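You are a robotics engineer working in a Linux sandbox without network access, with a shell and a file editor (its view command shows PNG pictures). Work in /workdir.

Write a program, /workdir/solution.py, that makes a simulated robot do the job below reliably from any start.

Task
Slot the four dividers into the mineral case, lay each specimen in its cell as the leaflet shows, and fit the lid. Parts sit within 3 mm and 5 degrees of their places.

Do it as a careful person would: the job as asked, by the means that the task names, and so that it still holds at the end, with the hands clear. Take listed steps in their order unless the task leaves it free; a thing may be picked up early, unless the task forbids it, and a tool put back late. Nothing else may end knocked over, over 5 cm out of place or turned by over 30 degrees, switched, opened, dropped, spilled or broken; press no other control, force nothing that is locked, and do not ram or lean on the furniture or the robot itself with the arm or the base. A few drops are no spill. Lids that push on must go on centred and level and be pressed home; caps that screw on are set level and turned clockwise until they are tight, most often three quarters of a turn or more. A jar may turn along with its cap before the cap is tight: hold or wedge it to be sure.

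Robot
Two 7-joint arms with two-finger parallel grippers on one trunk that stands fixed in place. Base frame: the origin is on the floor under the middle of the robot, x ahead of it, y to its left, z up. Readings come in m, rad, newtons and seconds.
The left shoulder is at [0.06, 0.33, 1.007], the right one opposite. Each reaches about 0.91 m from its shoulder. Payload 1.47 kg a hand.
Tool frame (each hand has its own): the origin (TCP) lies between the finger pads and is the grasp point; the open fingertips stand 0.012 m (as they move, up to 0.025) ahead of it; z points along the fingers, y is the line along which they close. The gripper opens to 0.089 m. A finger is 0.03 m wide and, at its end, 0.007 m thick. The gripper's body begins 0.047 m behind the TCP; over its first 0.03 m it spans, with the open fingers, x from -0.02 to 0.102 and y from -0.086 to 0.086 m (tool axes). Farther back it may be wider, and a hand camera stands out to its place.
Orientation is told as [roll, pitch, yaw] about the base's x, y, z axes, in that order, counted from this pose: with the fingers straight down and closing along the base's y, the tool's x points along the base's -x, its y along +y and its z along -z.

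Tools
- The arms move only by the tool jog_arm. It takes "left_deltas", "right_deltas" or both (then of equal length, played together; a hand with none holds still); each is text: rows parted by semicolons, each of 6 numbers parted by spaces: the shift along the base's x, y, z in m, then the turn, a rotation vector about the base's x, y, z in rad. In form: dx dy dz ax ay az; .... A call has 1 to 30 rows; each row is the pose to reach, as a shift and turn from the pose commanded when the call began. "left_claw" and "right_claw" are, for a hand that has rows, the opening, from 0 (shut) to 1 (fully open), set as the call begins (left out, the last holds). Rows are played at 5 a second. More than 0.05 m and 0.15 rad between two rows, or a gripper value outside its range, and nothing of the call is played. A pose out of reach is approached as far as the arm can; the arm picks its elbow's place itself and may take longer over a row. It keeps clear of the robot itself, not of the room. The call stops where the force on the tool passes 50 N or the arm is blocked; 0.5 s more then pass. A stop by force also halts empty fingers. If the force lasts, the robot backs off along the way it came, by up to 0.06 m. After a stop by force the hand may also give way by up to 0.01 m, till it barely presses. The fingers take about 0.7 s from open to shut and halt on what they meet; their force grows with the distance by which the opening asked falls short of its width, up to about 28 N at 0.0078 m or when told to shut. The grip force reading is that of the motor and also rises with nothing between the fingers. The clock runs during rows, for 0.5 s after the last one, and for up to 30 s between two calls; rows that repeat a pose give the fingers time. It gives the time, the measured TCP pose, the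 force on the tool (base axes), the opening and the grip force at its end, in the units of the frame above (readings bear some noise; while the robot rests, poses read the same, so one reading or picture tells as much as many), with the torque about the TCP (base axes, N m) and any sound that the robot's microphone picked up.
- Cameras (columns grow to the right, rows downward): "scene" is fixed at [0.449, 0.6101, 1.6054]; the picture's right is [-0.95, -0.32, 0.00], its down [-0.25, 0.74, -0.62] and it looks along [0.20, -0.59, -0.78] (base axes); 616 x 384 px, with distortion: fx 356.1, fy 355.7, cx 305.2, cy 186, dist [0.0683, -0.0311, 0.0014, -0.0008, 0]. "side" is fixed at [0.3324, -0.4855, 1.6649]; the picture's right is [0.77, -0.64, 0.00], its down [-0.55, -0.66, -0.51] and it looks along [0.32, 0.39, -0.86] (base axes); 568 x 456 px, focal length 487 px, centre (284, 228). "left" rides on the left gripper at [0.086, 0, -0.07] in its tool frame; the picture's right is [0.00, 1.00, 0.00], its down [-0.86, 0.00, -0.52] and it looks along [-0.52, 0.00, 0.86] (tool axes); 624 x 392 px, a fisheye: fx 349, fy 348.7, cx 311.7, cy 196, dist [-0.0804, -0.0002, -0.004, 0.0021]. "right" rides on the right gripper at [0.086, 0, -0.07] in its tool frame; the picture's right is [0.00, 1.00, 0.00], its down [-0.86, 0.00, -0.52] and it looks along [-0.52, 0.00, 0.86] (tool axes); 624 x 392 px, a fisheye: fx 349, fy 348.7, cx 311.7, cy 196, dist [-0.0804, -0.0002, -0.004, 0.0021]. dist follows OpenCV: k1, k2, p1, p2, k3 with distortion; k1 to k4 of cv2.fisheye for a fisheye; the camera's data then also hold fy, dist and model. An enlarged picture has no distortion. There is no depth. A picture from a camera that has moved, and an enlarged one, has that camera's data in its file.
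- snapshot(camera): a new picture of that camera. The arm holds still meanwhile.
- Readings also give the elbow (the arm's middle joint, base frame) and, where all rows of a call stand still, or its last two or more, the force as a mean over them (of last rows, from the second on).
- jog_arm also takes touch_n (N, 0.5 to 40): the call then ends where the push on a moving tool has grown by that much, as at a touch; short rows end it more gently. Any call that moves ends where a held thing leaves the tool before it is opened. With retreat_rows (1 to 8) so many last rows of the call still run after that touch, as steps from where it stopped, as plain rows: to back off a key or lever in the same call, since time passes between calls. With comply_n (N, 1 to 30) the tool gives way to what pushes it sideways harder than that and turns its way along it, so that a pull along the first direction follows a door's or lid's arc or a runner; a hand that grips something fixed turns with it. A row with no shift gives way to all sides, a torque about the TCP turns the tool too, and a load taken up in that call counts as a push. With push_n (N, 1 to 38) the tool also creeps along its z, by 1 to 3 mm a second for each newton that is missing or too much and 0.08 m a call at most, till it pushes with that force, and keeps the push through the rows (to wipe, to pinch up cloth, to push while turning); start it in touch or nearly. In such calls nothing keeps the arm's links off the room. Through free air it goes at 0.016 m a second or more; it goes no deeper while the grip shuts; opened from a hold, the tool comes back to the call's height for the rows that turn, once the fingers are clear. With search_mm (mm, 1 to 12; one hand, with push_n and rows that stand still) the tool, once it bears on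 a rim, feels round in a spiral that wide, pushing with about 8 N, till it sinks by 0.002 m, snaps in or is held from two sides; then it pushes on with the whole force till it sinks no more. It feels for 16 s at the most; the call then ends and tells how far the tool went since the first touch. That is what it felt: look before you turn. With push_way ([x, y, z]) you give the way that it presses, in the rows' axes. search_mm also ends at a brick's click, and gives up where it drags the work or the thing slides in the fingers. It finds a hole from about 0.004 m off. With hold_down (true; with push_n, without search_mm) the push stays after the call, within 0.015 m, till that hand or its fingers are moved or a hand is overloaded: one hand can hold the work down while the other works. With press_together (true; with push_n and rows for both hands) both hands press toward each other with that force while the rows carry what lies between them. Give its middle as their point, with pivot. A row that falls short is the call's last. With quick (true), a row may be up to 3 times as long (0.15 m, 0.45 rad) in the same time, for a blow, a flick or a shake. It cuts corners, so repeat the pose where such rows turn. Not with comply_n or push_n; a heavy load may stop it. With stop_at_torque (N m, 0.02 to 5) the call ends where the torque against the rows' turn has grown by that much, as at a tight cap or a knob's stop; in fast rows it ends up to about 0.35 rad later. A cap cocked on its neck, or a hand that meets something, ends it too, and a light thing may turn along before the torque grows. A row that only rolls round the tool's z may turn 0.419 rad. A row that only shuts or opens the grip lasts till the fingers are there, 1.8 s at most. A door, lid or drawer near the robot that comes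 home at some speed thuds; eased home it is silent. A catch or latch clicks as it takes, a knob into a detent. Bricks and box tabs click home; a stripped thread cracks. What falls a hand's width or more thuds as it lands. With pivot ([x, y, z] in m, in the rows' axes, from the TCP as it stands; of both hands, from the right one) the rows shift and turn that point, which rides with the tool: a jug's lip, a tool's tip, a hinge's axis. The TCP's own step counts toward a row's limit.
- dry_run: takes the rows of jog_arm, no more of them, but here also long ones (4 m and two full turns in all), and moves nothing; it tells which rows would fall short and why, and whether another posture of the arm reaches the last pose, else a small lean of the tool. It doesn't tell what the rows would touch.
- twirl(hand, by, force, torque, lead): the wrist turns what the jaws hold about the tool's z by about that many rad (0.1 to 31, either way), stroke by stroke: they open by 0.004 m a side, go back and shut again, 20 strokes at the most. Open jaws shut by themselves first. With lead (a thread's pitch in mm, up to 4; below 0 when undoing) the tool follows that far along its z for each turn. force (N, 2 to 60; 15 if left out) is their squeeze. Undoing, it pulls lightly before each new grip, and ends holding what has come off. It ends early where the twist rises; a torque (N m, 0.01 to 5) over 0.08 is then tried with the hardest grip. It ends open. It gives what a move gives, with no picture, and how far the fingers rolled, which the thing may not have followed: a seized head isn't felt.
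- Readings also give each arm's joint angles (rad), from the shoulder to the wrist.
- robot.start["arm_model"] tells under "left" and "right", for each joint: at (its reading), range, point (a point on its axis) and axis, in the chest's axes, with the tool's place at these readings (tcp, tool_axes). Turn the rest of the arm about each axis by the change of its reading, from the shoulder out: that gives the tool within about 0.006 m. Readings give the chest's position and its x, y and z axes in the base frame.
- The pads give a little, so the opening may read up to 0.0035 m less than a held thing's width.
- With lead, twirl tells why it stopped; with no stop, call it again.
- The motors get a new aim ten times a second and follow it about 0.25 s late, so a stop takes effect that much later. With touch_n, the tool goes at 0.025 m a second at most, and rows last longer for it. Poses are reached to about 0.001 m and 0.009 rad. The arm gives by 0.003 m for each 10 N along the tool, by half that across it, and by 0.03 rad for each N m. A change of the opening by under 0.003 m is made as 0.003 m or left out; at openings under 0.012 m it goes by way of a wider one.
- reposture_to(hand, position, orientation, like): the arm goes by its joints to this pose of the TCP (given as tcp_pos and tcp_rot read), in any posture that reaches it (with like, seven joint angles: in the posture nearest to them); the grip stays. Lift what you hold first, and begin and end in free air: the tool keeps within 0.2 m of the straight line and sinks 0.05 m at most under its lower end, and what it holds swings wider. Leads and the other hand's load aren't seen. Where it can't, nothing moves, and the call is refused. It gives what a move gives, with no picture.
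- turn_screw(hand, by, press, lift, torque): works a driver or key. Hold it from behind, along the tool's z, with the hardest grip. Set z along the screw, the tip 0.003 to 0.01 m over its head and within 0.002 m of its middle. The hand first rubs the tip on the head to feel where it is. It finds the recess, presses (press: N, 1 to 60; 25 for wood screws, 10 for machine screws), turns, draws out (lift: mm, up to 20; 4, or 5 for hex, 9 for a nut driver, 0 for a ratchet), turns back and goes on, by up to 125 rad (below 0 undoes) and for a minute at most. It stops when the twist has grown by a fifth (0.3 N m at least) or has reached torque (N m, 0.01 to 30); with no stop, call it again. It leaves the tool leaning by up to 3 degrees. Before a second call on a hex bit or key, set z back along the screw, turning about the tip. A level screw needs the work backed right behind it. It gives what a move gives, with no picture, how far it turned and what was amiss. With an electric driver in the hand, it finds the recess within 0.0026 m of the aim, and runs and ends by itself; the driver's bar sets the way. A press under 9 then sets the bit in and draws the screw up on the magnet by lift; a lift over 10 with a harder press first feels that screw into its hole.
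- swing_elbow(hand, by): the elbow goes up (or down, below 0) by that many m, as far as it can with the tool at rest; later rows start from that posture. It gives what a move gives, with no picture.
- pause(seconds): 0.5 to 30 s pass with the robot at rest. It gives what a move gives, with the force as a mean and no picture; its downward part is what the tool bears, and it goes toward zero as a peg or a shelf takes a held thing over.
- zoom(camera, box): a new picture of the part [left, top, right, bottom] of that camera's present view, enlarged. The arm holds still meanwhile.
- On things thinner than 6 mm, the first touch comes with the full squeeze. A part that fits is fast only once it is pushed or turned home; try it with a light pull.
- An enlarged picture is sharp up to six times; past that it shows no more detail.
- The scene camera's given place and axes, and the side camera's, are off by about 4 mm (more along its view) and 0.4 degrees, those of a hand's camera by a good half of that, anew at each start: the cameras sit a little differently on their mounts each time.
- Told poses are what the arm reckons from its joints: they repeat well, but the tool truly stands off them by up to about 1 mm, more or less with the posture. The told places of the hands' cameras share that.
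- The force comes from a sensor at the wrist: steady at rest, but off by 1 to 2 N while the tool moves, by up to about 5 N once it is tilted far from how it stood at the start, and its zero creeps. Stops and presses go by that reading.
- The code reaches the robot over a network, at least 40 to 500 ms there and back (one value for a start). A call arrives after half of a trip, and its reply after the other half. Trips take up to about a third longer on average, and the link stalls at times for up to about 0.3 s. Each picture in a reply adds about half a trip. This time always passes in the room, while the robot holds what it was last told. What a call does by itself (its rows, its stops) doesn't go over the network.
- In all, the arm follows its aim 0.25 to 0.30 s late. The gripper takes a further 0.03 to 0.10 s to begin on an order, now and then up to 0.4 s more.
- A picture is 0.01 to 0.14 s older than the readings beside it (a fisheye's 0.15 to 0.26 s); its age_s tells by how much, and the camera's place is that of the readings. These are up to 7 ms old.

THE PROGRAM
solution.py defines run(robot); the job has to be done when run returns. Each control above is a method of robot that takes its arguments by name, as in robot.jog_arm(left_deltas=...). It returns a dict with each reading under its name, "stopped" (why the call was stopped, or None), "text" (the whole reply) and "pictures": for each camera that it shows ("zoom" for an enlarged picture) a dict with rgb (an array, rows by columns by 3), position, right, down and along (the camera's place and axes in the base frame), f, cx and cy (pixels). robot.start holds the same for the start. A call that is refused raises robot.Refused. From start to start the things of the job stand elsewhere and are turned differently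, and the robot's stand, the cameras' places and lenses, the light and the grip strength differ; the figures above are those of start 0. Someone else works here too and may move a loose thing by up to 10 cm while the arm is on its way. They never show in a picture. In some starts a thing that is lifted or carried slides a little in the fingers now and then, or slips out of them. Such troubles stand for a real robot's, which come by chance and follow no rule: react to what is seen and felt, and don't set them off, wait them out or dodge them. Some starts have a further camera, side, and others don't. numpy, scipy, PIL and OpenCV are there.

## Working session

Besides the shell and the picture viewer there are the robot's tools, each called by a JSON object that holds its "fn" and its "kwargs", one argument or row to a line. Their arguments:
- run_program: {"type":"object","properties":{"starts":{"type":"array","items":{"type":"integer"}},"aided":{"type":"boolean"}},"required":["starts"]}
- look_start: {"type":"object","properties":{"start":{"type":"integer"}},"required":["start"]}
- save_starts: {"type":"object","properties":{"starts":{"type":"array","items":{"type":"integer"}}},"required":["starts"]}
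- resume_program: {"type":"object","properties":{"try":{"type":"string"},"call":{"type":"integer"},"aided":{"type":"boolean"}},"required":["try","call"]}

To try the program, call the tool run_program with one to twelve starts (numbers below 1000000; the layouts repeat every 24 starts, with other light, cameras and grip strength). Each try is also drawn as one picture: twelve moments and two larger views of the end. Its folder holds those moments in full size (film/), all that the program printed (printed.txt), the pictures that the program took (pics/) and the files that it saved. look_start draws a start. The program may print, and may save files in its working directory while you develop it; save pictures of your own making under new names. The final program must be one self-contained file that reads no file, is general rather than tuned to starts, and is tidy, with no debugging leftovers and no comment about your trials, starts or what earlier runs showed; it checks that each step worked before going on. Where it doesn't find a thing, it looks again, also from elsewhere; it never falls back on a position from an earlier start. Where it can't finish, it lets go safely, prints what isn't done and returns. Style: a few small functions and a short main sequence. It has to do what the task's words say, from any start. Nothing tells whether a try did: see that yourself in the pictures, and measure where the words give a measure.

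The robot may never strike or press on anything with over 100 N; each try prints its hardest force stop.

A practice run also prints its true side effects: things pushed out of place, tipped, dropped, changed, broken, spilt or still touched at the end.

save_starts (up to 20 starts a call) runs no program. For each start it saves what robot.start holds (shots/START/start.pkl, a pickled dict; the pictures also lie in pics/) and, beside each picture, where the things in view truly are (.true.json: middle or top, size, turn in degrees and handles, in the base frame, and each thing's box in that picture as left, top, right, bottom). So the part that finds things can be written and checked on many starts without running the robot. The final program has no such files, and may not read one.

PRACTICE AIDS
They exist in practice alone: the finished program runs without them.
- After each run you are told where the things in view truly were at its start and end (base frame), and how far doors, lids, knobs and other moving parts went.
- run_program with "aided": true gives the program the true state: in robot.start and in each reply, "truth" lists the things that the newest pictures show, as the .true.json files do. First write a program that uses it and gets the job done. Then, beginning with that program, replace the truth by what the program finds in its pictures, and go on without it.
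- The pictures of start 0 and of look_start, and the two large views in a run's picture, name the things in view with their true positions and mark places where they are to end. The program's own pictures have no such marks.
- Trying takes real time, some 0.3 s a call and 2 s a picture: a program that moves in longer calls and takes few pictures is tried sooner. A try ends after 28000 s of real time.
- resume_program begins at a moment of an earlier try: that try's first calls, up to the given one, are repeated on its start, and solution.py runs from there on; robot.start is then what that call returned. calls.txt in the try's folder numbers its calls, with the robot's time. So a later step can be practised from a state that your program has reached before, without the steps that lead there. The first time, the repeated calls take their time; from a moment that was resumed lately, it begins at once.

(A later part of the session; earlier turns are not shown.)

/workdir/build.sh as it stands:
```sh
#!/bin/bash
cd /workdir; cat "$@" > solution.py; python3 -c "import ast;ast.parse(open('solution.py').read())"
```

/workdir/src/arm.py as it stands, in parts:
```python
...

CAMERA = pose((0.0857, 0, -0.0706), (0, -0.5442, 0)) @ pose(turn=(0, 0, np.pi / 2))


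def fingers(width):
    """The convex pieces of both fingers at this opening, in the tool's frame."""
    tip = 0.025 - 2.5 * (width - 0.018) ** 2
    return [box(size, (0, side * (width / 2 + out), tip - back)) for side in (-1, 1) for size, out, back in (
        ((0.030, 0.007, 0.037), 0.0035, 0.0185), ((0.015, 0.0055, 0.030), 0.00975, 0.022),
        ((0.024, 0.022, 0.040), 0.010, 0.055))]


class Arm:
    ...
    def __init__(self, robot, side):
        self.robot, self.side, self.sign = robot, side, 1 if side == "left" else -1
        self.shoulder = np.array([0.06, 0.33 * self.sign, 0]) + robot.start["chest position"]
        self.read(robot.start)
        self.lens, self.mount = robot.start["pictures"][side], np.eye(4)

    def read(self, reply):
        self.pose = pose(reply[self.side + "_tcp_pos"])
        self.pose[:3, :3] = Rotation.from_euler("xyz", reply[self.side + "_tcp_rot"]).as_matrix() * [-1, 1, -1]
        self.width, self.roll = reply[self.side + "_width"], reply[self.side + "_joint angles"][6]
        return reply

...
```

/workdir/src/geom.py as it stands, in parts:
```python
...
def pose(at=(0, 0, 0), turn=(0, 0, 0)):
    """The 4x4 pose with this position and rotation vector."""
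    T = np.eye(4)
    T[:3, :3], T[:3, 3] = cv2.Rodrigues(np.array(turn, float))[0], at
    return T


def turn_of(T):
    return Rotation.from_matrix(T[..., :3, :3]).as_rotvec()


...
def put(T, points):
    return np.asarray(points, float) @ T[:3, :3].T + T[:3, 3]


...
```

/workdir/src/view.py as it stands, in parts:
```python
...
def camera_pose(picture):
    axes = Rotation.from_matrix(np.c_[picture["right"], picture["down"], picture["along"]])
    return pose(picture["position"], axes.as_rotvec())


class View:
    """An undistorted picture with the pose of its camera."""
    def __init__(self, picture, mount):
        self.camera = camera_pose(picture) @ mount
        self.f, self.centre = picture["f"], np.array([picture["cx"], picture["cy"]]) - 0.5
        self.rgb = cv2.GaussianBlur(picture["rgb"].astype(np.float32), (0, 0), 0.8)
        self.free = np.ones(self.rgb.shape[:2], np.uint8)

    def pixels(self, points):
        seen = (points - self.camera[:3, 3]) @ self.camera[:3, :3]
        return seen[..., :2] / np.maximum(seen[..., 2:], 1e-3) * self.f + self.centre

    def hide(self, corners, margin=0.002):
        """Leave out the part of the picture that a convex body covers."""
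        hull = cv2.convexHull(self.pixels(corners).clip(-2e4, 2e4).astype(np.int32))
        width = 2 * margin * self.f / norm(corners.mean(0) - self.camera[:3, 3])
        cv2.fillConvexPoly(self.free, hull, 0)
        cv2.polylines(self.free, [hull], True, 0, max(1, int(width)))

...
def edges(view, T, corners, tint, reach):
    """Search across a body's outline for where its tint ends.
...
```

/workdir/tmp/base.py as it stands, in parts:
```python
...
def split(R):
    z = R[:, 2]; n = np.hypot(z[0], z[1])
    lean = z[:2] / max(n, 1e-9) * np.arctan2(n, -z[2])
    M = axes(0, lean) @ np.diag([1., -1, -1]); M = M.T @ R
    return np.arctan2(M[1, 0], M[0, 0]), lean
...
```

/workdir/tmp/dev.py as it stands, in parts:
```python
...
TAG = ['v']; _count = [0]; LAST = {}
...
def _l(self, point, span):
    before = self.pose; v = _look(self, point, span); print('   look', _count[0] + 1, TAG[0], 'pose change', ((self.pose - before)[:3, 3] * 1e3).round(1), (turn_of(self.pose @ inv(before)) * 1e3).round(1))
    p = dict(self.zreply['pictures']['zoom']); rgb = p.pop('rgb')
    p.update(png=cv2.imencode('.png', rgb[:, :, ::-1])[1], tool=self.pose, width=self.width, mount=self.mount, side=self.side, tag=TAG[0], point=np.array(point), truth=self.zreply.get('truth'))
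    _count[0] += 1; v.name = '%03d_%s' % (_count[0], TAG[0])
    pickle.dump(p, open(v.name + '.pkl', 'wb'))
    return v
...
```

```bash
cd /workdir; grep -v "^   t" runs/010_start0/printed.txt | head -48; grep -c "short\|reach" runs/010_start0/printed.txt; cat > tmp/lib.py <<'E'
import pickle,os,time,glob,sys
for f in ('head','consts','geom','view','arm'): exec(open(f'/workdir/src/{f}.py').read())
np.set_printoptions(suppress=True, linewidth=200)
def load(f,mount=None):
    p=pickle.load(open(f,'rb')); p['rgb']=cv2.imdecode(p['png'],1)[:,:,::-1]
    v=View(p,p['mount'] if mount is None else mount); v.raw=p; v.name=f
    for piece in fingers(p['width']): v.hide(put(p['tool'],piece))
    return v
def bgr(v): return np.ascontiguousarray(v.raw['rgb'][:,:,::-1])
def grid(ims,cols,out,scale=1):
    h=max(i.shape[0] for i in ims); w=max(i.shape[1] for i in ims); o=[]
    for i in ims:
        c=np.zeros((h,w,3),np.uint8); c[:i.shape[0],:i.shape[1]]=i; o.append(c)
    while len(o)%cols: o.append(np.zeros_like(o[0]))
    g=np.vstack([np.hstack(o[i:i+cols]) for i in range(0,len(o),cols)])
    cv2.imwrite(out,cv2.resize(g,None,fx=scale,fy=scale,interpolation=cv2.INTER_AREA if scale<=1 else cv2.INTER_CUBIC))
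def label(im,t,s=0.8): cv2.putText(im,t,(4,int(28*s)),0,s,(0,255,255),2 if s>.7 else 1,cv2.LINE_AA); return im
def draw(v,T,bodies,reach=0.001,im=None,pts=True):
    im=bgr(v) if im is None else im
    for c,t in bodies:
        h=cv2.convexHull((v.pixels(put(T,c))*16).clip(-1e6,1e6).astype(np.int32))
        cv2.polylines(im,[h],True,(0,255,0),1,cv2.LINE_AA,4)
        if pts:
            _,f,n,cl=edges(v,T,c,t,reach)
            for q,k in zip(f,cl): cv2.circle(im,tuple((q*16).astype(int)),24,(0,0,255) if k>.3 else (255,0,255),-1,cv2.LINE_AA,4)
    return im
E
python3 - <<'E'
exec(open('tmp/lib.py').read())
fs=sorted(glob.glob('runs/010_start0/0*.pkl'))
def sh(f):
    v=load(f); im=bgr(v); im[v.free==0]=im[v.free==0]//2+np.uint8([60,0,0]); return label(im,f.split('/')[-1][:-4])
grid([sh(f) for f in fs[:16]],4,'tmp/v1.png',.65)
grid([sh(f) for f in fs[16:]],8,'tmp/v2.png',.38)
E
```

```text
   look 1 scan pose change [-0.1 -0.1 -1.3] [-0.3 -2.1 -2.6]
   look 2 scan pose change [-0.1  0.1 -1.4] [-0.2 -1.4 -2.1]
   look 3 case pose change [-0.1  0.  -1.5] [-2.4 -1.7 -1.8]
case [0.676  0.0074 0.7483] [ 0.0075 -0.0038 -0.0016] 0.85 [ 0.0857  0.     -0.0706]
   look 4 case pose change [-0.2 -0.2 -1.1] [-0.4 -0.8 -1.8]
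case [0.6739 0.0066 0.7487] [ 0.0031 -0.0016 -0.0031] 0.83 [ 0.0857  0.     -0.0706]
   look 5 case pose change [-0.1 -0.3 -1.3] [-2.5 -0.5 -1.6]
case [0.6779 0.006  0.7484] [ 0.003  -0.0001 -0.0019] 0.94 [ 0.0857  0.     -0.0706]
   look 6 case pose change [-0.1 -0.2 -1.1] [-0.8  0.3 -1.6]
case [0.676  0.0042 0.7487] [-0.0025  0.001  -0.0019] 1.0 [ 0.0857  0.     -0.0706]
   look 7 case pose change [ 0.  -0.2 -1.4] [-1.2 -1.5 -0.7]
case [0.6764 0.0073 0.7478] [ 0.01   -0.004  -0.0036] 0.89 [ 0.0857  0.     -0.0706]
mount [ 1.44 -1.18  1.49 -0.79  1.4   5.2   1.74  0.65 -1.35  3.81 -0.63 -6.79] rms 0.27293042329762757
   look 8 lid pose change [ 0.2  0.2 -1.3] [-0.8 -2.  -2.6]
   look 9 lid pose change [ 0.   0.1 -1.1] [-1.3 -1.7 -1.9]
   look 10 scan pose change [ 0.  -0.6 -0.1] [-1.7 -0.7 -2.8]
   look 11 scan pose change [ 0.2 -0.3 -0.1] [-0.9 -0.3 -1.6]
   look 12 case pose change [-0.1  0.1  0.1] [-1.  -2.7 -1.5]
case [0.6742 0.0064 0.7462] [ 0.0001 -0.0015 -0.0012] 0.79 [ 0.0857  0.     -0.0706]
   look 13 case pose change [ 0.1 -0.2  0.2] [-0.7 -1.  -2.5]
case [0.6755 0.006  0.7458] [ 0.0059  0.0002 -0.0004] 0.88 [ 0.0857  0.     -0.0706]
   look 14 case pose change [-0.   0.   0.2] [ 0.1 -0.  -2.2]
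case [0.6743 0.0054 0.7465] [ 0.0024  0.002  -0.0008] 0.93 [ 0.0857  0.     -0.0706]
   look 15 case pose change [-0.4 -0.5  0.2] [ 0.1 -0.4 -2.7]
case [0.6759 0.0038 0.7466] [-0.001  -0.001  -0.0014] 0.99 [ 0.0857  0.     -0.0706]
   look 16 case pose change [-0.1 -0.1  0. ] [-1.  -0.8 -2.2]
case [0.6741 0.0062 0.746 ] [-0.0025 -0.0025 -0.0006] 0.86 [ 0.0857  0.     -0.0706]
mount [ 0.82  0.56 -2.31  0.43  1.26 -1.69  1.07  0.35  0.53  0.81 -0.87  1.12] rms 0.2786827042910881
   look 17 jasper pose change [ 0.1 -0.1 -0.2] [-1.5 -1.2 -1.1]
   look 18 jasper pose change [-0.4 -0.5  0.3] [ 0.5 -0.3 -3.1]
   look 19 jasper pose change [-0.1 -0.7  0.2] [-0.7 -1.2 -2.4]
   look 20 jasper pose change [-0.1 -0.1  0.1] [-2.6 -0.6 -2.3]
   look 21 malachite pose change [-0.1 -0.3 -0.2] [-0.9 -1.5 -2. ]
   look 22 malachite pose change [-0.1 -0.1  0.2] [-1.1 -1.5 -0.7]
   look 23 malachite pose change [-0.2 -0.3  0.2] [-0.1 -0.5 -3.1]
   look 24 malachite pose change [-0.1 -0.3 -0.3] [-1.1 -0.1 -1.8]
   look 25 quartz pose change [ 0.  -0.3  0. ] [ 0.2 -2.  -1.5]
   look 26 quartz pose change [-0.4 -0.1 -0.1] [ 0.7 -0.3 -2.4]
   look 27 quartz pose change [-0.2 -0.4  0.1] [-0.9 -1.5 -1.2]
   look 28 quartz pose change [ 0.3 -0.1  0.4] [-1.4 -0.5 -1.4]
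   look 29 sodalite pose change [ 0.2  0.  -0.2] [-2.4 -0.9 -2.4]
   look 30 sodalite pose change [ 0.2 -0.  -0. ] [-1.6 -0.4 -2.7]
   look 31 sodalite pose change [ 0.2  0.1 -0.1] [-2.5 -0.9 -3. ]
   look 32 sodalite pose change [-0.5 -0.4  0.5] [ 0.  -1.8 -1. ]
   look 33 sulphur pose change [-0.  -0.2 -0.1] [-0.9 -0.6 -2.8]
   look 34 sulphur pose change [-0.4 -0.4  0.1] [-0.   0.6 -3.3]
   look 35 sulphur pose change [-0.2 -0.6  0.2] [-0.8 -1.8 -2.2]
   look 36 sulphur pose change [0.1 0.  0.3] [-0.9 -0.3 -1.5]
0
```

View /workdir/tmp/v1.png

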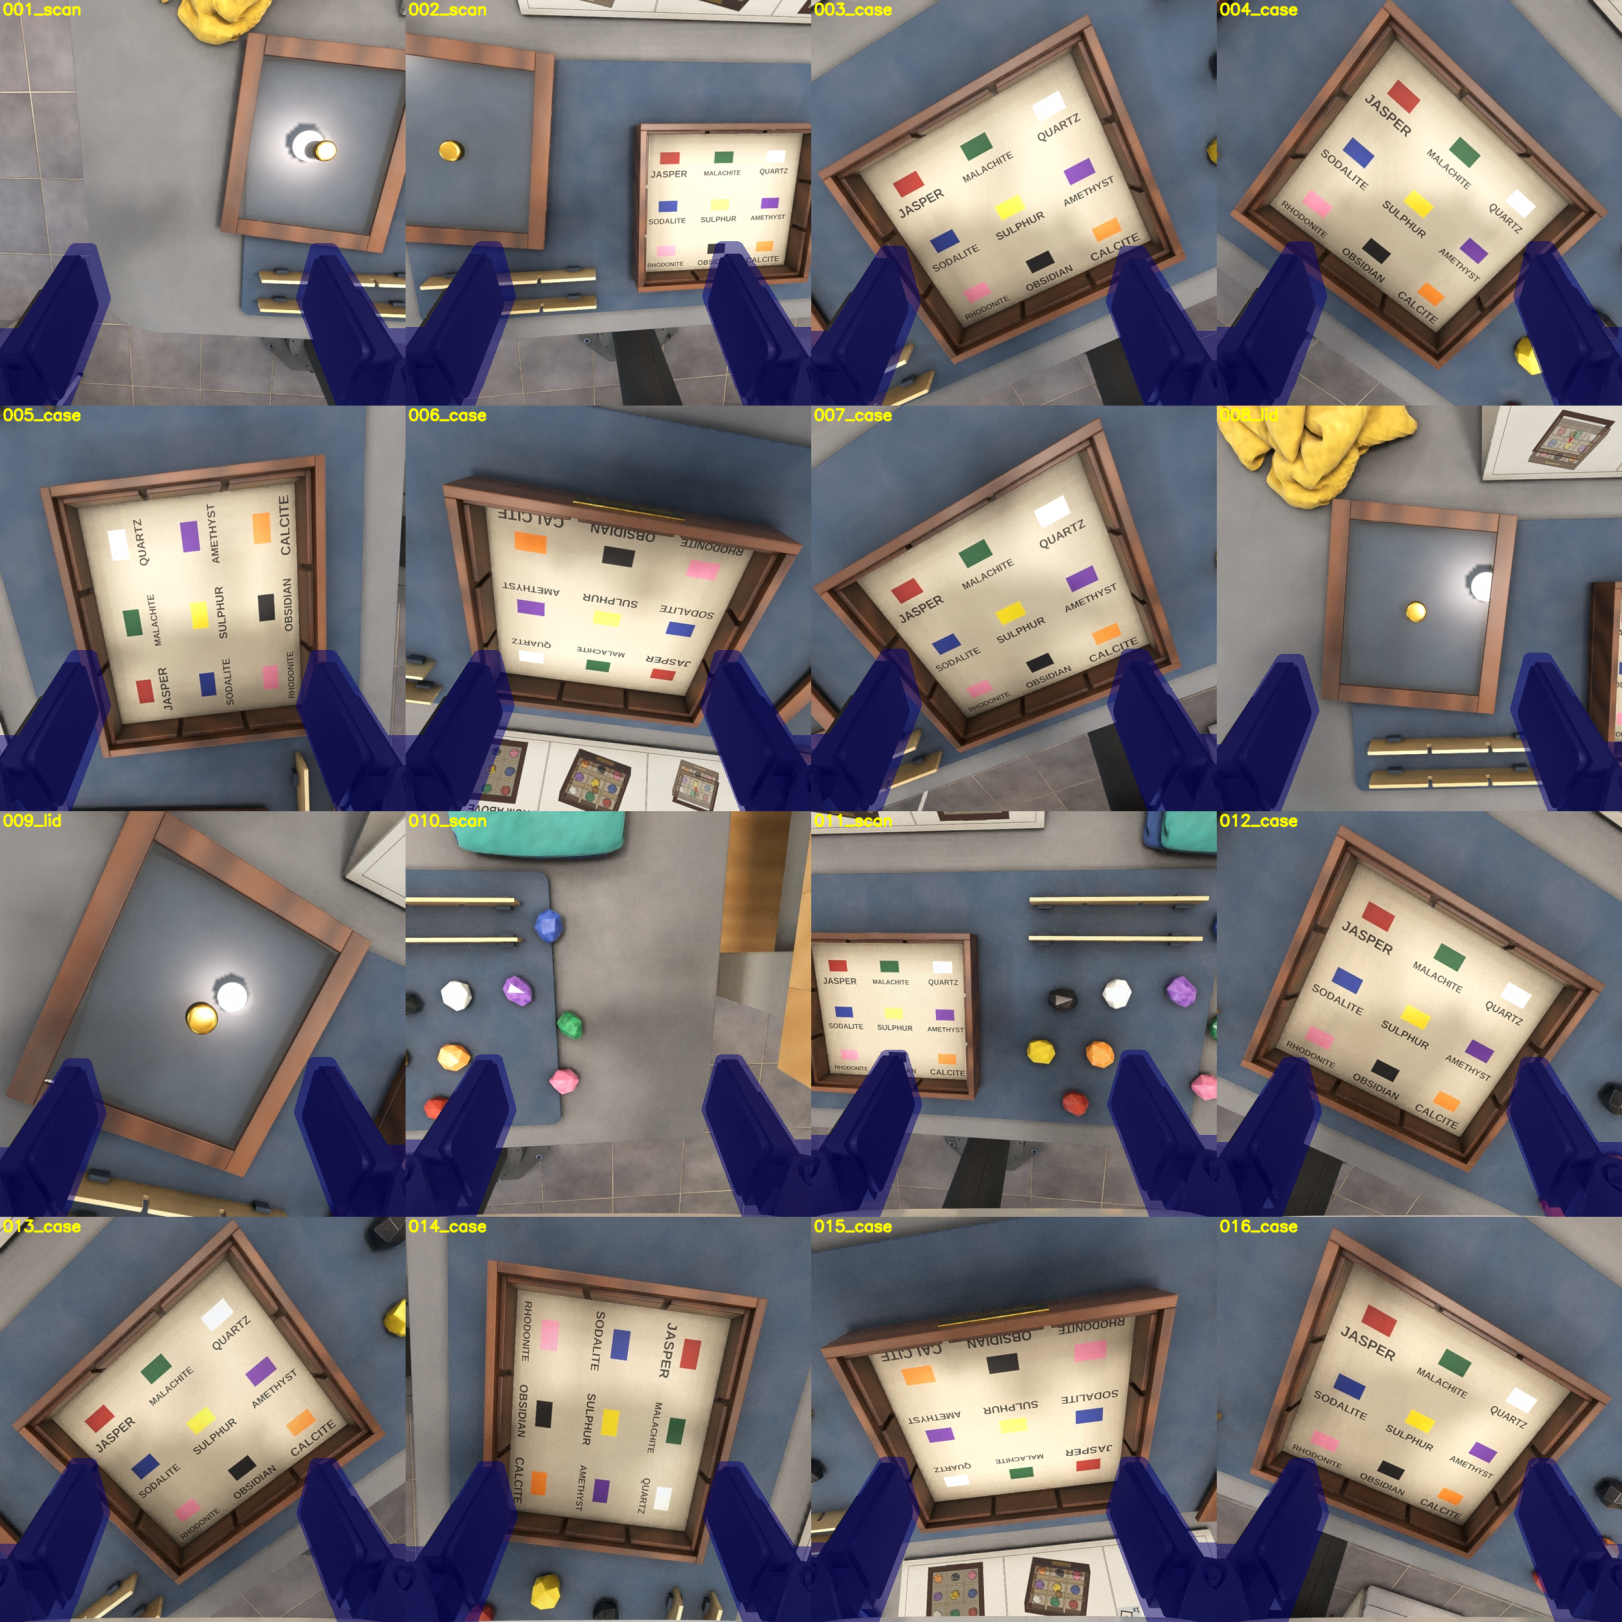

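View /workdir/tmp/v2.png

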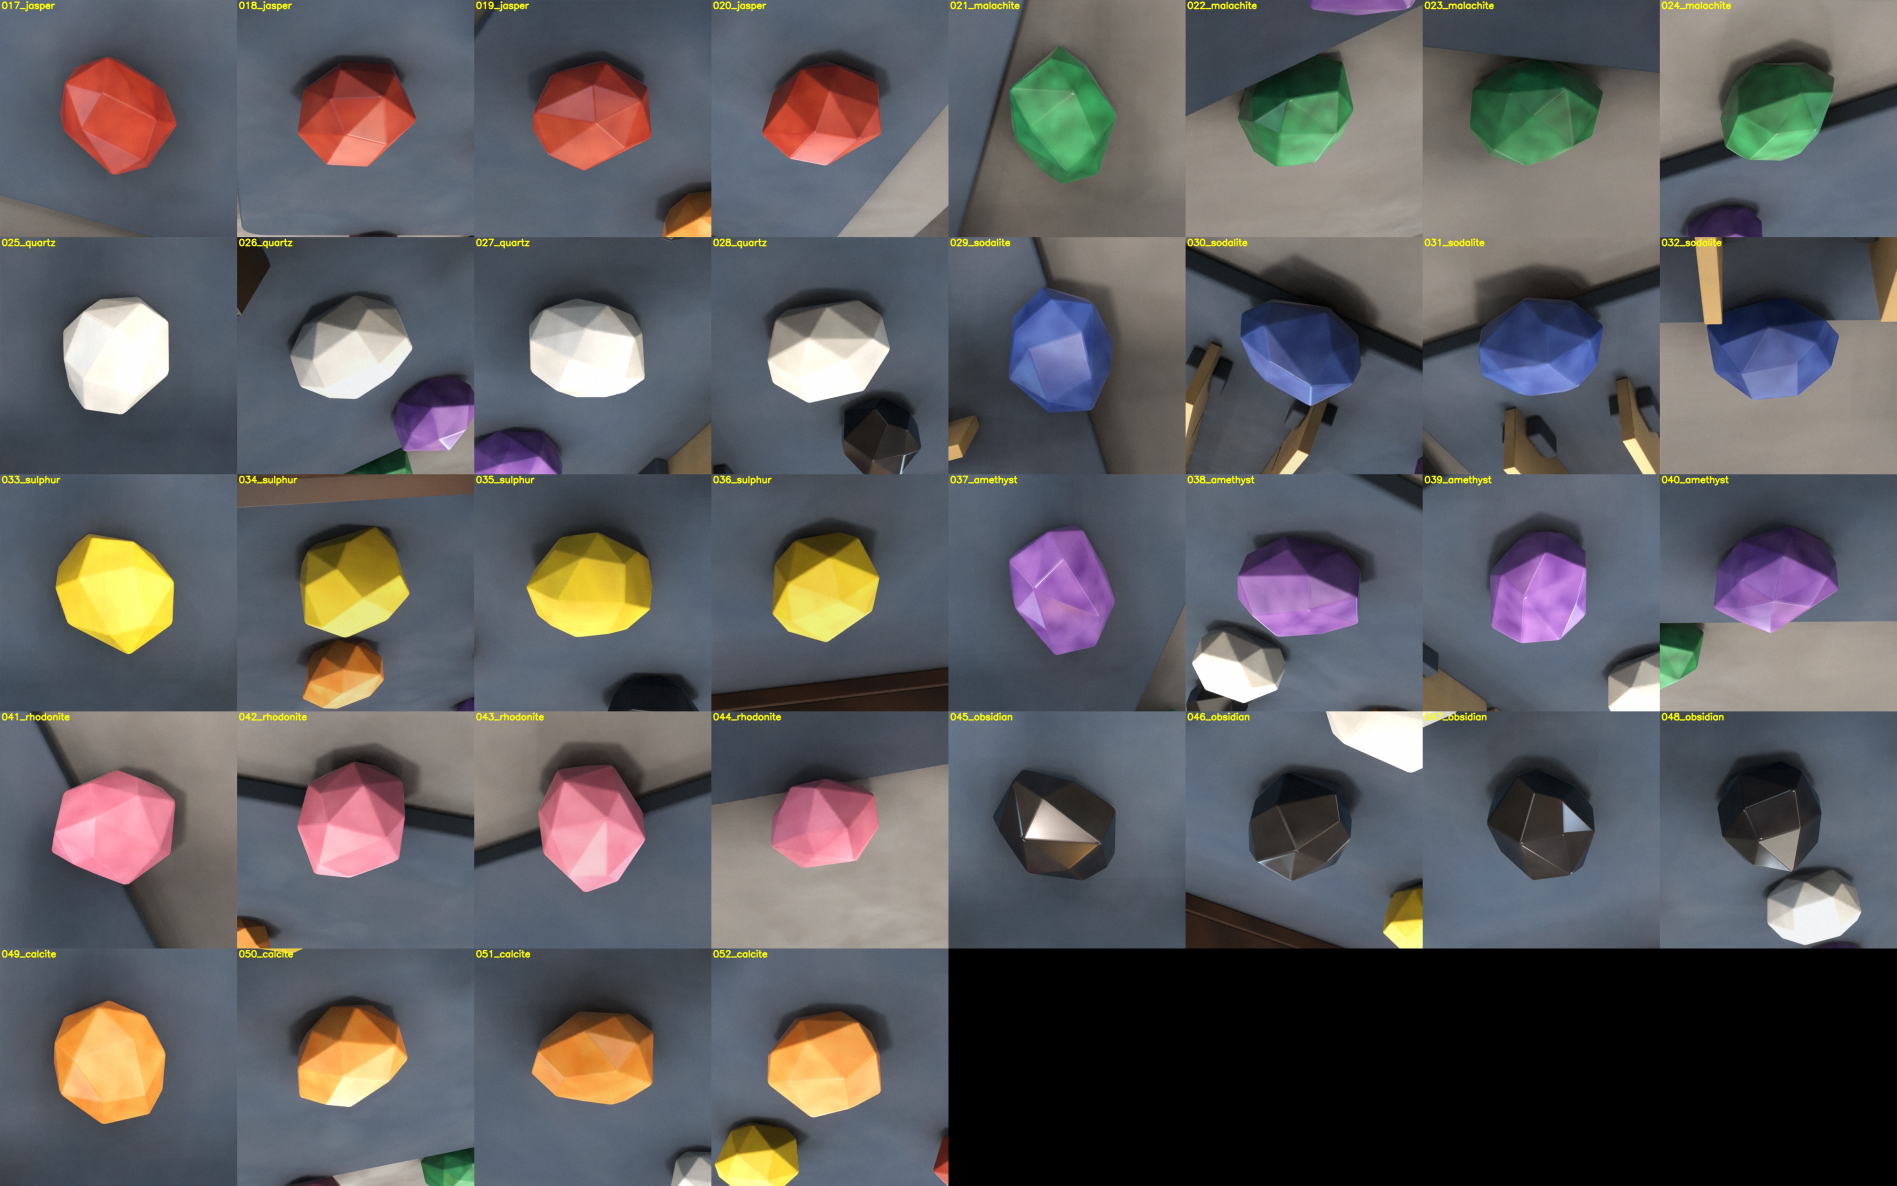

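```bash
cd /workdir; python3 - <<'E'
s=open('/workdir/src/arm.py').read()
s=s.replace('''CAMERA = pose((0.0857, 0, -0.0706), (0, -0.5442, 0)) @ pose(turn=(0, 0, np.pi / 2))


''','').replace("CAMERA","self.camera").replace('''side], np.eye(4)
''','''side], np.eye(4)
        self.camera = inv(self.pose) @ camera_pose(self.lens)
''')
open('/workdir/src/arm.py','w').write(s)
s=open('/workdir/tmp/dev.py').read()
s=s.replace("; print('   look', _count[0] + 1, TAG[0], 'pose change', ((self.pose - before)[:3, 3] * 1e3).round(1), (turn_of(self.pose @ inv(before)) * 1e3).round(1))","; print('   look', _count[0] + 1, TAG[0])")
open('/workdir/tmp/dev.py','w').write(s)
E
./build.sh src/{head,consts,geom,view,arm}.py tmp/dev.py tmp/collect.py
```

```text
(no output)
```

{"fn": "run_program", "kwargs": {
  "starts": [1,2,3,4,5,6,7,8,9,10,11,16],
  "aided": true
}}

```text
start 1: the program ran to its end; ended at 341 s after 121 calls; force stops 0; side effects: none; picture: runs/011_start1/film.png
truly, at the start (base frame, m): mineral case middle [0.675, -0.045, 0.767], turned -90.0 degrees; long divider middle [0.55, 0.22, 0.76], turned -90.0 degrees; short divider middle [0.77, -0.31, 0.76], turned -90.0 degrees; long divider middle [0.59, 0.22, 0.76], turned -90.0 degrees; short divider middle [0.81, -0.31, 0.76], turned -90.0 degrees; jasper specimen middle [0.657, -0.43, 0.759], turned -156.0 degrees; malachite specimen middle [0.589, -0.245, 0.759], turned 164.0 degrees; quartz specimen middle [0.73, -0.241, 0.759], turned 160.0 degrees; sodalite specimen middle [0.713, -0.371, 0.759], turned -49.0 degrees; sulphur specimen middle [0.651, -0.237, 0.759], turned -19.0 degrees; amethyst specimen middle [0.595, -0.366, 0.759], turned 63.0 degrees; rhodonite specimen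 middle [0.563, -0.31, 0.759], turned -104.0 degrees; obsidian specimen middle [0.75, -0.448, 0.755], turned -38.0 degrees; calcite specimen middle [0.721, -0.293, 0.759], turned 6.0 degrees; glazed case lid middle [0.73, 0.225, 0.764], turned -90.0 degrees; blue craft board middle [0.685, -0.045, 0.748], turned -90.0 degrees
truly, at the end (base frame, m): mineral case middle [0.675, -0.045, 0.767], turned -90.0 degrees; long divider middle [0.55, 0.22, 0.76], turned -90.0 degrees; short divider middle [0.77, -0.31, 0.76], turned -90.0 degrees; long divider middle [0.59, 0.22, 0.76], turned -90.0 degrees; short divider middle [0.81, -0.31, 0.76], turned -90.0 degrees; jasper specimen middle [0.657, -0.43, 0.759], turned -156.0 degrees; malachite specimen middle [0.589, -0.245, 0.759], turned 164.0 degrees; quartz specimen middle [0.73, -0.241, 0.759], turned 160.0 degrees; sodalite specimen middle [0.713, -0.371, 0.759], turned -49.0 degrees; sulphur specimen middle [0.651, -0.237, 0.759], turned -19.0 degrees; amethyst specimen middle [0.595, -0.366, 0.759], turned 63.0 degrees; rhodonite specimen middle [0.563, -0.31, 0.759], turned -104.0 degrees; obsidian specimen middle [0.75, -0.448, 0.755], turned -38.0 degrees; calcite specimen middle [0.721, -0.293, 0.759], turned 6.0 degrees; glazed case lid middle [0.73, 0.225, 0.764], turned -90.0 degrees
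0.2 q567 [-0.403, 0.737, -1.494]   
   look 39 amethyst
   t250 r 49 [ 0.5936 -0.4007  0.8251] [-1.37  0.03  0.45] err [ 0.1 -0.2  0.8] [-1.  1.  4.] F [0.5, -0.3, -0.3] w 0.0889 0.1 q567 [0.712, 1.08, 0.637]   
   look 40 amethyst
   t255 r 22 [ 0.5435 -0.3113  0.831 ] [-0.23  0.3   0.01] err [0.4 0.2 0.4] [-1. -1. -3.] F [0.4, -0.3, -0.3] w 0.0889 0.0 q567 [0.108, 0.272, 0.195]   
   look 41 rhodonite
   t261 r 27 [ 0.5623 -0.2689  0.8213] [ 1.18  0.02 -0.55] err [-0.2 -0.5 -0.5] [-2. -1.  1.] F [0.2, -0.4, -0.3] w 0.0889 0.1 q567 [-0.527, 0.984, -0.522]   
   look 42 rhodonite
   t265 r 15 [ 0.5537 -0.286   0.8291] [ 1.93  0.11 -0.3 ] err [0.1 0.  1.3] [-11.  -3.  -0.] F [0.2, -0.1, -0.6] w 0.0889 0.0 q567 [-0.454, 0.709, -1.389]   
   look 43 rhodonite
   t277 r 53 [ 0.5641 -0.3448  0.825 ] [-1.7  -0.02  0.45] err [0.1 0.3 0.6] [-1. -6. -4.] F [0.4, -0.3, -0.3] w 0.0889 0.0 q567 [0.714, 1.026, 1.04]   
   look 44 rhodonite
   t285 r 31 [ 0.7308 -0.4438  0.827 ] [ 0.1   0.3  -0.05] err [ 0.   0.6 -0. ] [-3.  1. -3.] F [0.5, -0.4, -0.3] w 0.0889 0.1 q567 [0.246, 0.581, -0.415]   
   look 45 obsidian
   t290 r 20 [ 0.7559 -0.4074  0.8174] [ 0.9  -0.06 -0.55] err [-0.2 -1.  -0.2] [ 3. -1. -2.] F [0.4, -0.3, -0.3] w 0.0889 0.0 q567 [-0.209, 1.319, -0.796]   
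   look 46 obsidian
   t294 r 18 [ 0.7454 -0.4228  0.8251] [ 1.93  0.05 -0.31] err [-0.1 -0.2  0.4] [-7. -3.  2.] F [0.6, -0.1, -0.3] w 0.0889 0.0 q567 [-0.279, 1.028, -1.836]   
   look 47 obsidian
   t306 r 50 [ 0.7432 -0.4819  0.8211] [-1.37  0.11  0.44] err [ 0.   0.1 -1.3] [0. 4. 5.] F [0.4, -0.4, 0.0] w 0.0889 0.1 q567 [0.681, 1.37, 0.806]   
   look 48 obsidian
   t311 r 21 [ 0.7014 -0.2949  0.831 ] [-0.33  0.3   0.02] err [ 0.3 -0.1  0.6] [ 1. -1. -6.] F [0.1, 0.0, -0.2] w 0.0889 0.0 q567 [0.314, 0.518, 0.18]   
   look 49 calcite
   t318 r 29 [ 0.7195 -0.2519  0.8213] [ 1.24  0.03 -0.55] err [-1.1 -0.7  0.3] [-8.  0.  1.] F [0.4, -0.1, -0.2] w 0.0889 0.0 q567 [-0.351, 1.243, -0.827]   
   look 50 calcite
   t322 r 17 [ 0.7108 -0.2695  0.8291] [ 2.19  0.12 -0.29] err [0.3 0.  0.5] [-1.  2. -3.] F [0.4, -0.5, -0.1] w 0.0889 0.0 q567 [-0.349, 0.953, -1.803]   
   look 51 calcite
   t334 r 53 [ 0.7234 -0.3277  0.8251] [-1.41 -0.03  0.45] err [-0.4  0.4 -0.6] [ 6.  2. -2.] F [0.1, -0.8, 0.0] w 0.0889 0.1 q567 [0.705, 1.307, 0.997]   
   look 52 calcite
   t341 r 27 [ 0.3  -0.62  1.06] [-0.9  0.   0. ] err [ 0.7 -0.6 -0.4] [-2.  7. -3.] F [0.2, -0.7, -0.3] w 0.0889 0.1 q567 [-0.264, 1.408, 0.271]

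start 2: the program ran to its end; ended at 385 s after 125 calls; force stops 0; side effects: none; picture: runs/011_start2/film.png
truly, at the start (base frame, m): mineral case middle [0.674, 0.055, 0.767], turned -90.0 degrees; long divider middle [0.55, 0.32, 0.76], turned -90.0 degrees; short divider middle [0.77, -0.21, 0.76], turned -90.0 degrees; long divider middle [0.59, 0.32, 0.76], turned -90.0 degrees; short divider middle [0.81, -0.21, 0.76], turned -90.0 degrees; jasper specimen middle [0.685, -0.347, 0.754], turned -176.0 degrees; malachite specimen middle [0.564, -0.135, 0.759], turned -63.0 degrees; quartz specimen middle [0.67, -0.203, 0.759], turned 100.0 degrees; sodalite specimen middle [0.779, -0.335, 0.759], turned 164.0 degrees; sulphur specimen middle [0.558, -0.343, 0.756], turned -38.0 degrees; amethyst specimen middle [0.619, -0.205, 0.759], turned -77.0 degrees; rhodonite specimen middle [0.72, -0.285, 0.759], turned 40.0 degrees; obsidian specimen middle [0.701, -0.136, 0.759], turned -66.0 degrees; calcite specimen middle [0.622, -0.351, 0.751], turned 119.0 degrees; glazed case lid middle [0.769, 0.395, 0.763], turned 96.0 degrees
truly, at the end (base frame, m): mineral case middle [0.674, 0.055, 0.767], turned -90.0 degrees; long divider middle [0.55, 0.32, 0.76], turned -90.0 degrees; short divider middle [0.77, -0.21, 0.76], turned -90.0 degrees; long divider middle [0.59, 0.32, 0.76], turned -90.0 degrees; short divider middle [0.81, -0.21, 0.76], turned -90.0 degrees; jasper specimen middle [0.685, -0.347, 0.754], turned -176.0 degrees; malachite specimen middle [0.564, -0.135, 0.759], turned -63.0 degrees; quartz specimen middle [0.67, -0.203, 0.759], turned 100.0 degrees; sodalite specimen middle [0.779, -0.335, 0.759],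 turned 164.0 degrees; sulphur specimen middle [0.558, -0.343, 0.756], turned -38.0 degrees; amethyst specimen middle [0.619, -0.205, 0.759], turned -77.0 degrees; rhodonite specimen middle [0.72, -0.285, 0.759], turned 40.0 degrees; obsidian specimen middle [0.701, -0.136, 0.759], turned -66.0 degrees; calcite specimen middle [0.622, -0.351, 0.751], turned 119.0 degrees; glazed case lid middle [0.769, 0.395, 0.763], turned 96.0 degrees
 1.2] w 0.0889 0.1 q567 [-0.18, 0.75, -1.801]   
   look 39 amethyst
   t281 r 57 [ 0.6259 -0.2387  0.8254] [-1.68 -0.1   0.44] err [-0.5 -0.4 -0.1] [ 4.  0. -3.] F [1.9, 0.9, -0.3] w 0.0889 0.2 q567 [0.963, 1.279, 1.152]   
   look 40 amethyst
   t290 r 32 [ 0.6999 -0.286   0.8311] [0.22 0.3  0.02] err [ 0.2 -0.5  0.3] [ 3. -3.  7.] F [0.3, -0.4, 1.2] w 0.0889 0.1 q567 [0.628, 0.583, -0.567]   
   look 41 rhodonite
   t297 r 29 [ 0.7232 -0.3258  0.8216] [-1.36 -0.04  0.55] err [ 0.7 -0.1 -0.7] [ 2.  6. -2.] F [1.7, 1.5, -0.6] w 0.0889 0.0 q567 [0.986, 1.47, 0.853]   
   look 42 rhodonite
   t301 r 15 [ 0.7132 -0.3093  0.8294] [-2.09  0.08  0.31] err [-0.1 -0.5  0.9] [ 4. -1.  0.] F [1.1, 0.6, 0.3] w 0.0889 0.1 q567 [0.974, 1.194, 1.543]   
   look 43 rhodonite
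   t313 r 53 [ 0.7179 -0.2506  0.8254] [ 1.49  0.03 -0.45] err [-0.5 -0.1 -0.3] [-5.  2. -3.] F [-1.5, -1.5, 1.0] w 0.0889 0.1 q567 [-0.037, 1.169, -1.237]   
   look 44 rhodonite
   t319 r 23 [ 0.6817 -0.1416  0.8311] [0.36 0.29 0.09] err [-0.2 -0.3 -0.4] [-4. -4. -4.] F [0.5, -0.1, 1.2] w 0.0889 0.2 q567 [0.503, 0.564, -0.384]   
   look 45 obsidian
   t326 r 27 [ 0.7133 -0.175   0.8217] [-1.07 -0.16  0.53] err [0.4 0.2 0.1] [-3. -8.  3.] F [2.2, 1.4, -0.6] w 0.0889 0.0 q567 [0.881, 1.428, 0.824]   
   look 46 obsidian
   t329 r 13 [ 0.7004 -0.1613  0.8294] [-1.61  0.01  0.32] err [ 0.7 -0.3 -0.4] [ 7.  2. -6.] F [1.4, 0.5, 0.1] w 0.0889 0.0 q567 [0.862, 1.148, 1.349]   
   look 47 obsidian
   t342 r 54 [ 0.6905 -0.1032  0.8254] [ 2.09  0.13 -0.43] err [-0.1  0.2  0.4] [-0. -4. -6.] F [-1.3, -1.4, 1.3] w 0.0889 0.0 q567 [-0.206, 1.201, -1.531]   
   look 48 obsidian
   t352 r 36 [ 0.6019 -0.3508  0.8231] [-0.32  0.3  -0.01] err [-0.3 -0.1  0.1] [ 1. -3.  2.] F [0.1, -0.1, 1.2] w 0.0889 0.2 q567 [0.545, 0.368, -0.122]   
   look 49 calcite
   t357 r 21 [ 0.6214 -0.3917  0.8137] [-1.19  0.02  0.55] err [0.9 0.2 0.3] [-2.  1. -2.] F [2.3, 1.5, -0.2] w 0.0889 0.0 q567 [0.932, 1.271, 0.372]   
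   look 50 calcite
   t362 r 19 [ 0.6126 -0.3744  0.8214] [-2.25  0.11  0.3 ] err [ 0.1 -0.8  0.2] [ 3.  3. -0.] F [1.4, 0.6, 0.4] w 0.0889 0.2 q567 [0.911, 0.991, 1.478]   
   look 51 calcite
   t375 r 54 [ 0.6234 -0.3166  0.8174] [ 1.45 -0.02 -0.45] err [-0.4  0.3  0.7] [ 5. -5. -4.] F [-1.8, -1.4, 0.6] w 0.0889 0.0 q567 [-0.241, 0.93, -1.126]   
   look 52 calcite
   t384 r 40 [ 0.3  -0.62  1.06] [-0.9  0.   0. ] err [ 0.2 -0.2 -0.2] [-5.  3. -1.] F [0.0, -0.4, 0.0] w 0.0889 0.1 q567 [-0.361, 1.438, 0.361]

start 3: the program ran to its end; ended at 373 s after 122 calls; force stops 0; side effects: none; picture: runs/011_start3/film.png
truly, at the start (base frame, m): mineral case middle [0.675, -0.095, 0.767], turned -90.0 degrees; long divider middle [0.55, 0.17, 0.76], turned -90.0 degrees; short divider middle [0.77, -0.36, 0.76], turned -90.0 degrees; long divider middle [0.59, 0.17, 0.76], turned -90.0 degrees; short divider middle [0.81, -0.36, 0.76], turned -90.0 degrees; jasper specimen middle [0.632, -0.433, 0.759], turned -85.0 degrees; malachite specimen middle [0.564, -0.285, 0.759], turned -63.0 degrees; quartz specimen middle [0.724, -0.497, 0.754], turned -176.0 degrees; sodalite specimen middle [0.7, -0.376, 0.759], turned -31.0 degrees; sulphur specimen middle [0.593, -0.494, 0.755], turned -61.0 degrees; amethyst specimen middle [0.563, -0.432, 0.759], turned -102.0 degrees; rhodonite specimen middle [0.563, -0.36, 0.759], turned -104.0 degrees; obsidian specimen middle [0.643, -0.289, 0.759], turned -102.0 degrees; calcite specimen middle [0.632, -0.36, 0.759], turned -107.0 degrees; glazed case lid middle [0.73, 0.175, 0.764], turned -90.0 degrees; blue craft board middle [0.685, -0.095, 0.748], turned -90.0 degrees
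truly, at the end (base frame, m): mineral case middle [0.675, -0.095, 0.767], turned -90.0 degrees; long divider middle [0.55, 0.17, 0.76], turned -90.0 degrees; short divider middle [0.77, -0.36, 0.76], turned -90.0 degrees; long divider middle [0.59, 0.17, 0.76], turned -90.0 degrees; short divider middle [0.81, -0.36, 0.76], turned -90.0 degrees; jasper specimen middle [0.632, -0.433, 0.759], turned -85.0 degrees; malachite specimen middle [0.564, -0.285, 0.759], turned -63.0 degrees; quartz specimen middle [0.724, -0.497, 0.754], turned -176.0 degrees; sodalite specimen middle [0.7, -0.376, 0.759], turned -31.0 degrees; sulphur specimen middle [0.593, -0.494, 0.755], turned -61.0 degrees; amethyst specimen middle [0.563, -0.432, 0.759], turned -102.0 degrees; rhodonite specimen middle [0.563, -0.36, 0.759], turned -104.0 degrees; obsidian specimen middle [0.643, -0.289, 0.759], turned -102.0 degrees; calcite specimen middle [0.632, -0.36, 0.759], turned -107.0 degrees; glazed case lid middle [0.73, 0.175, 0.764], turned -90.0 degrees
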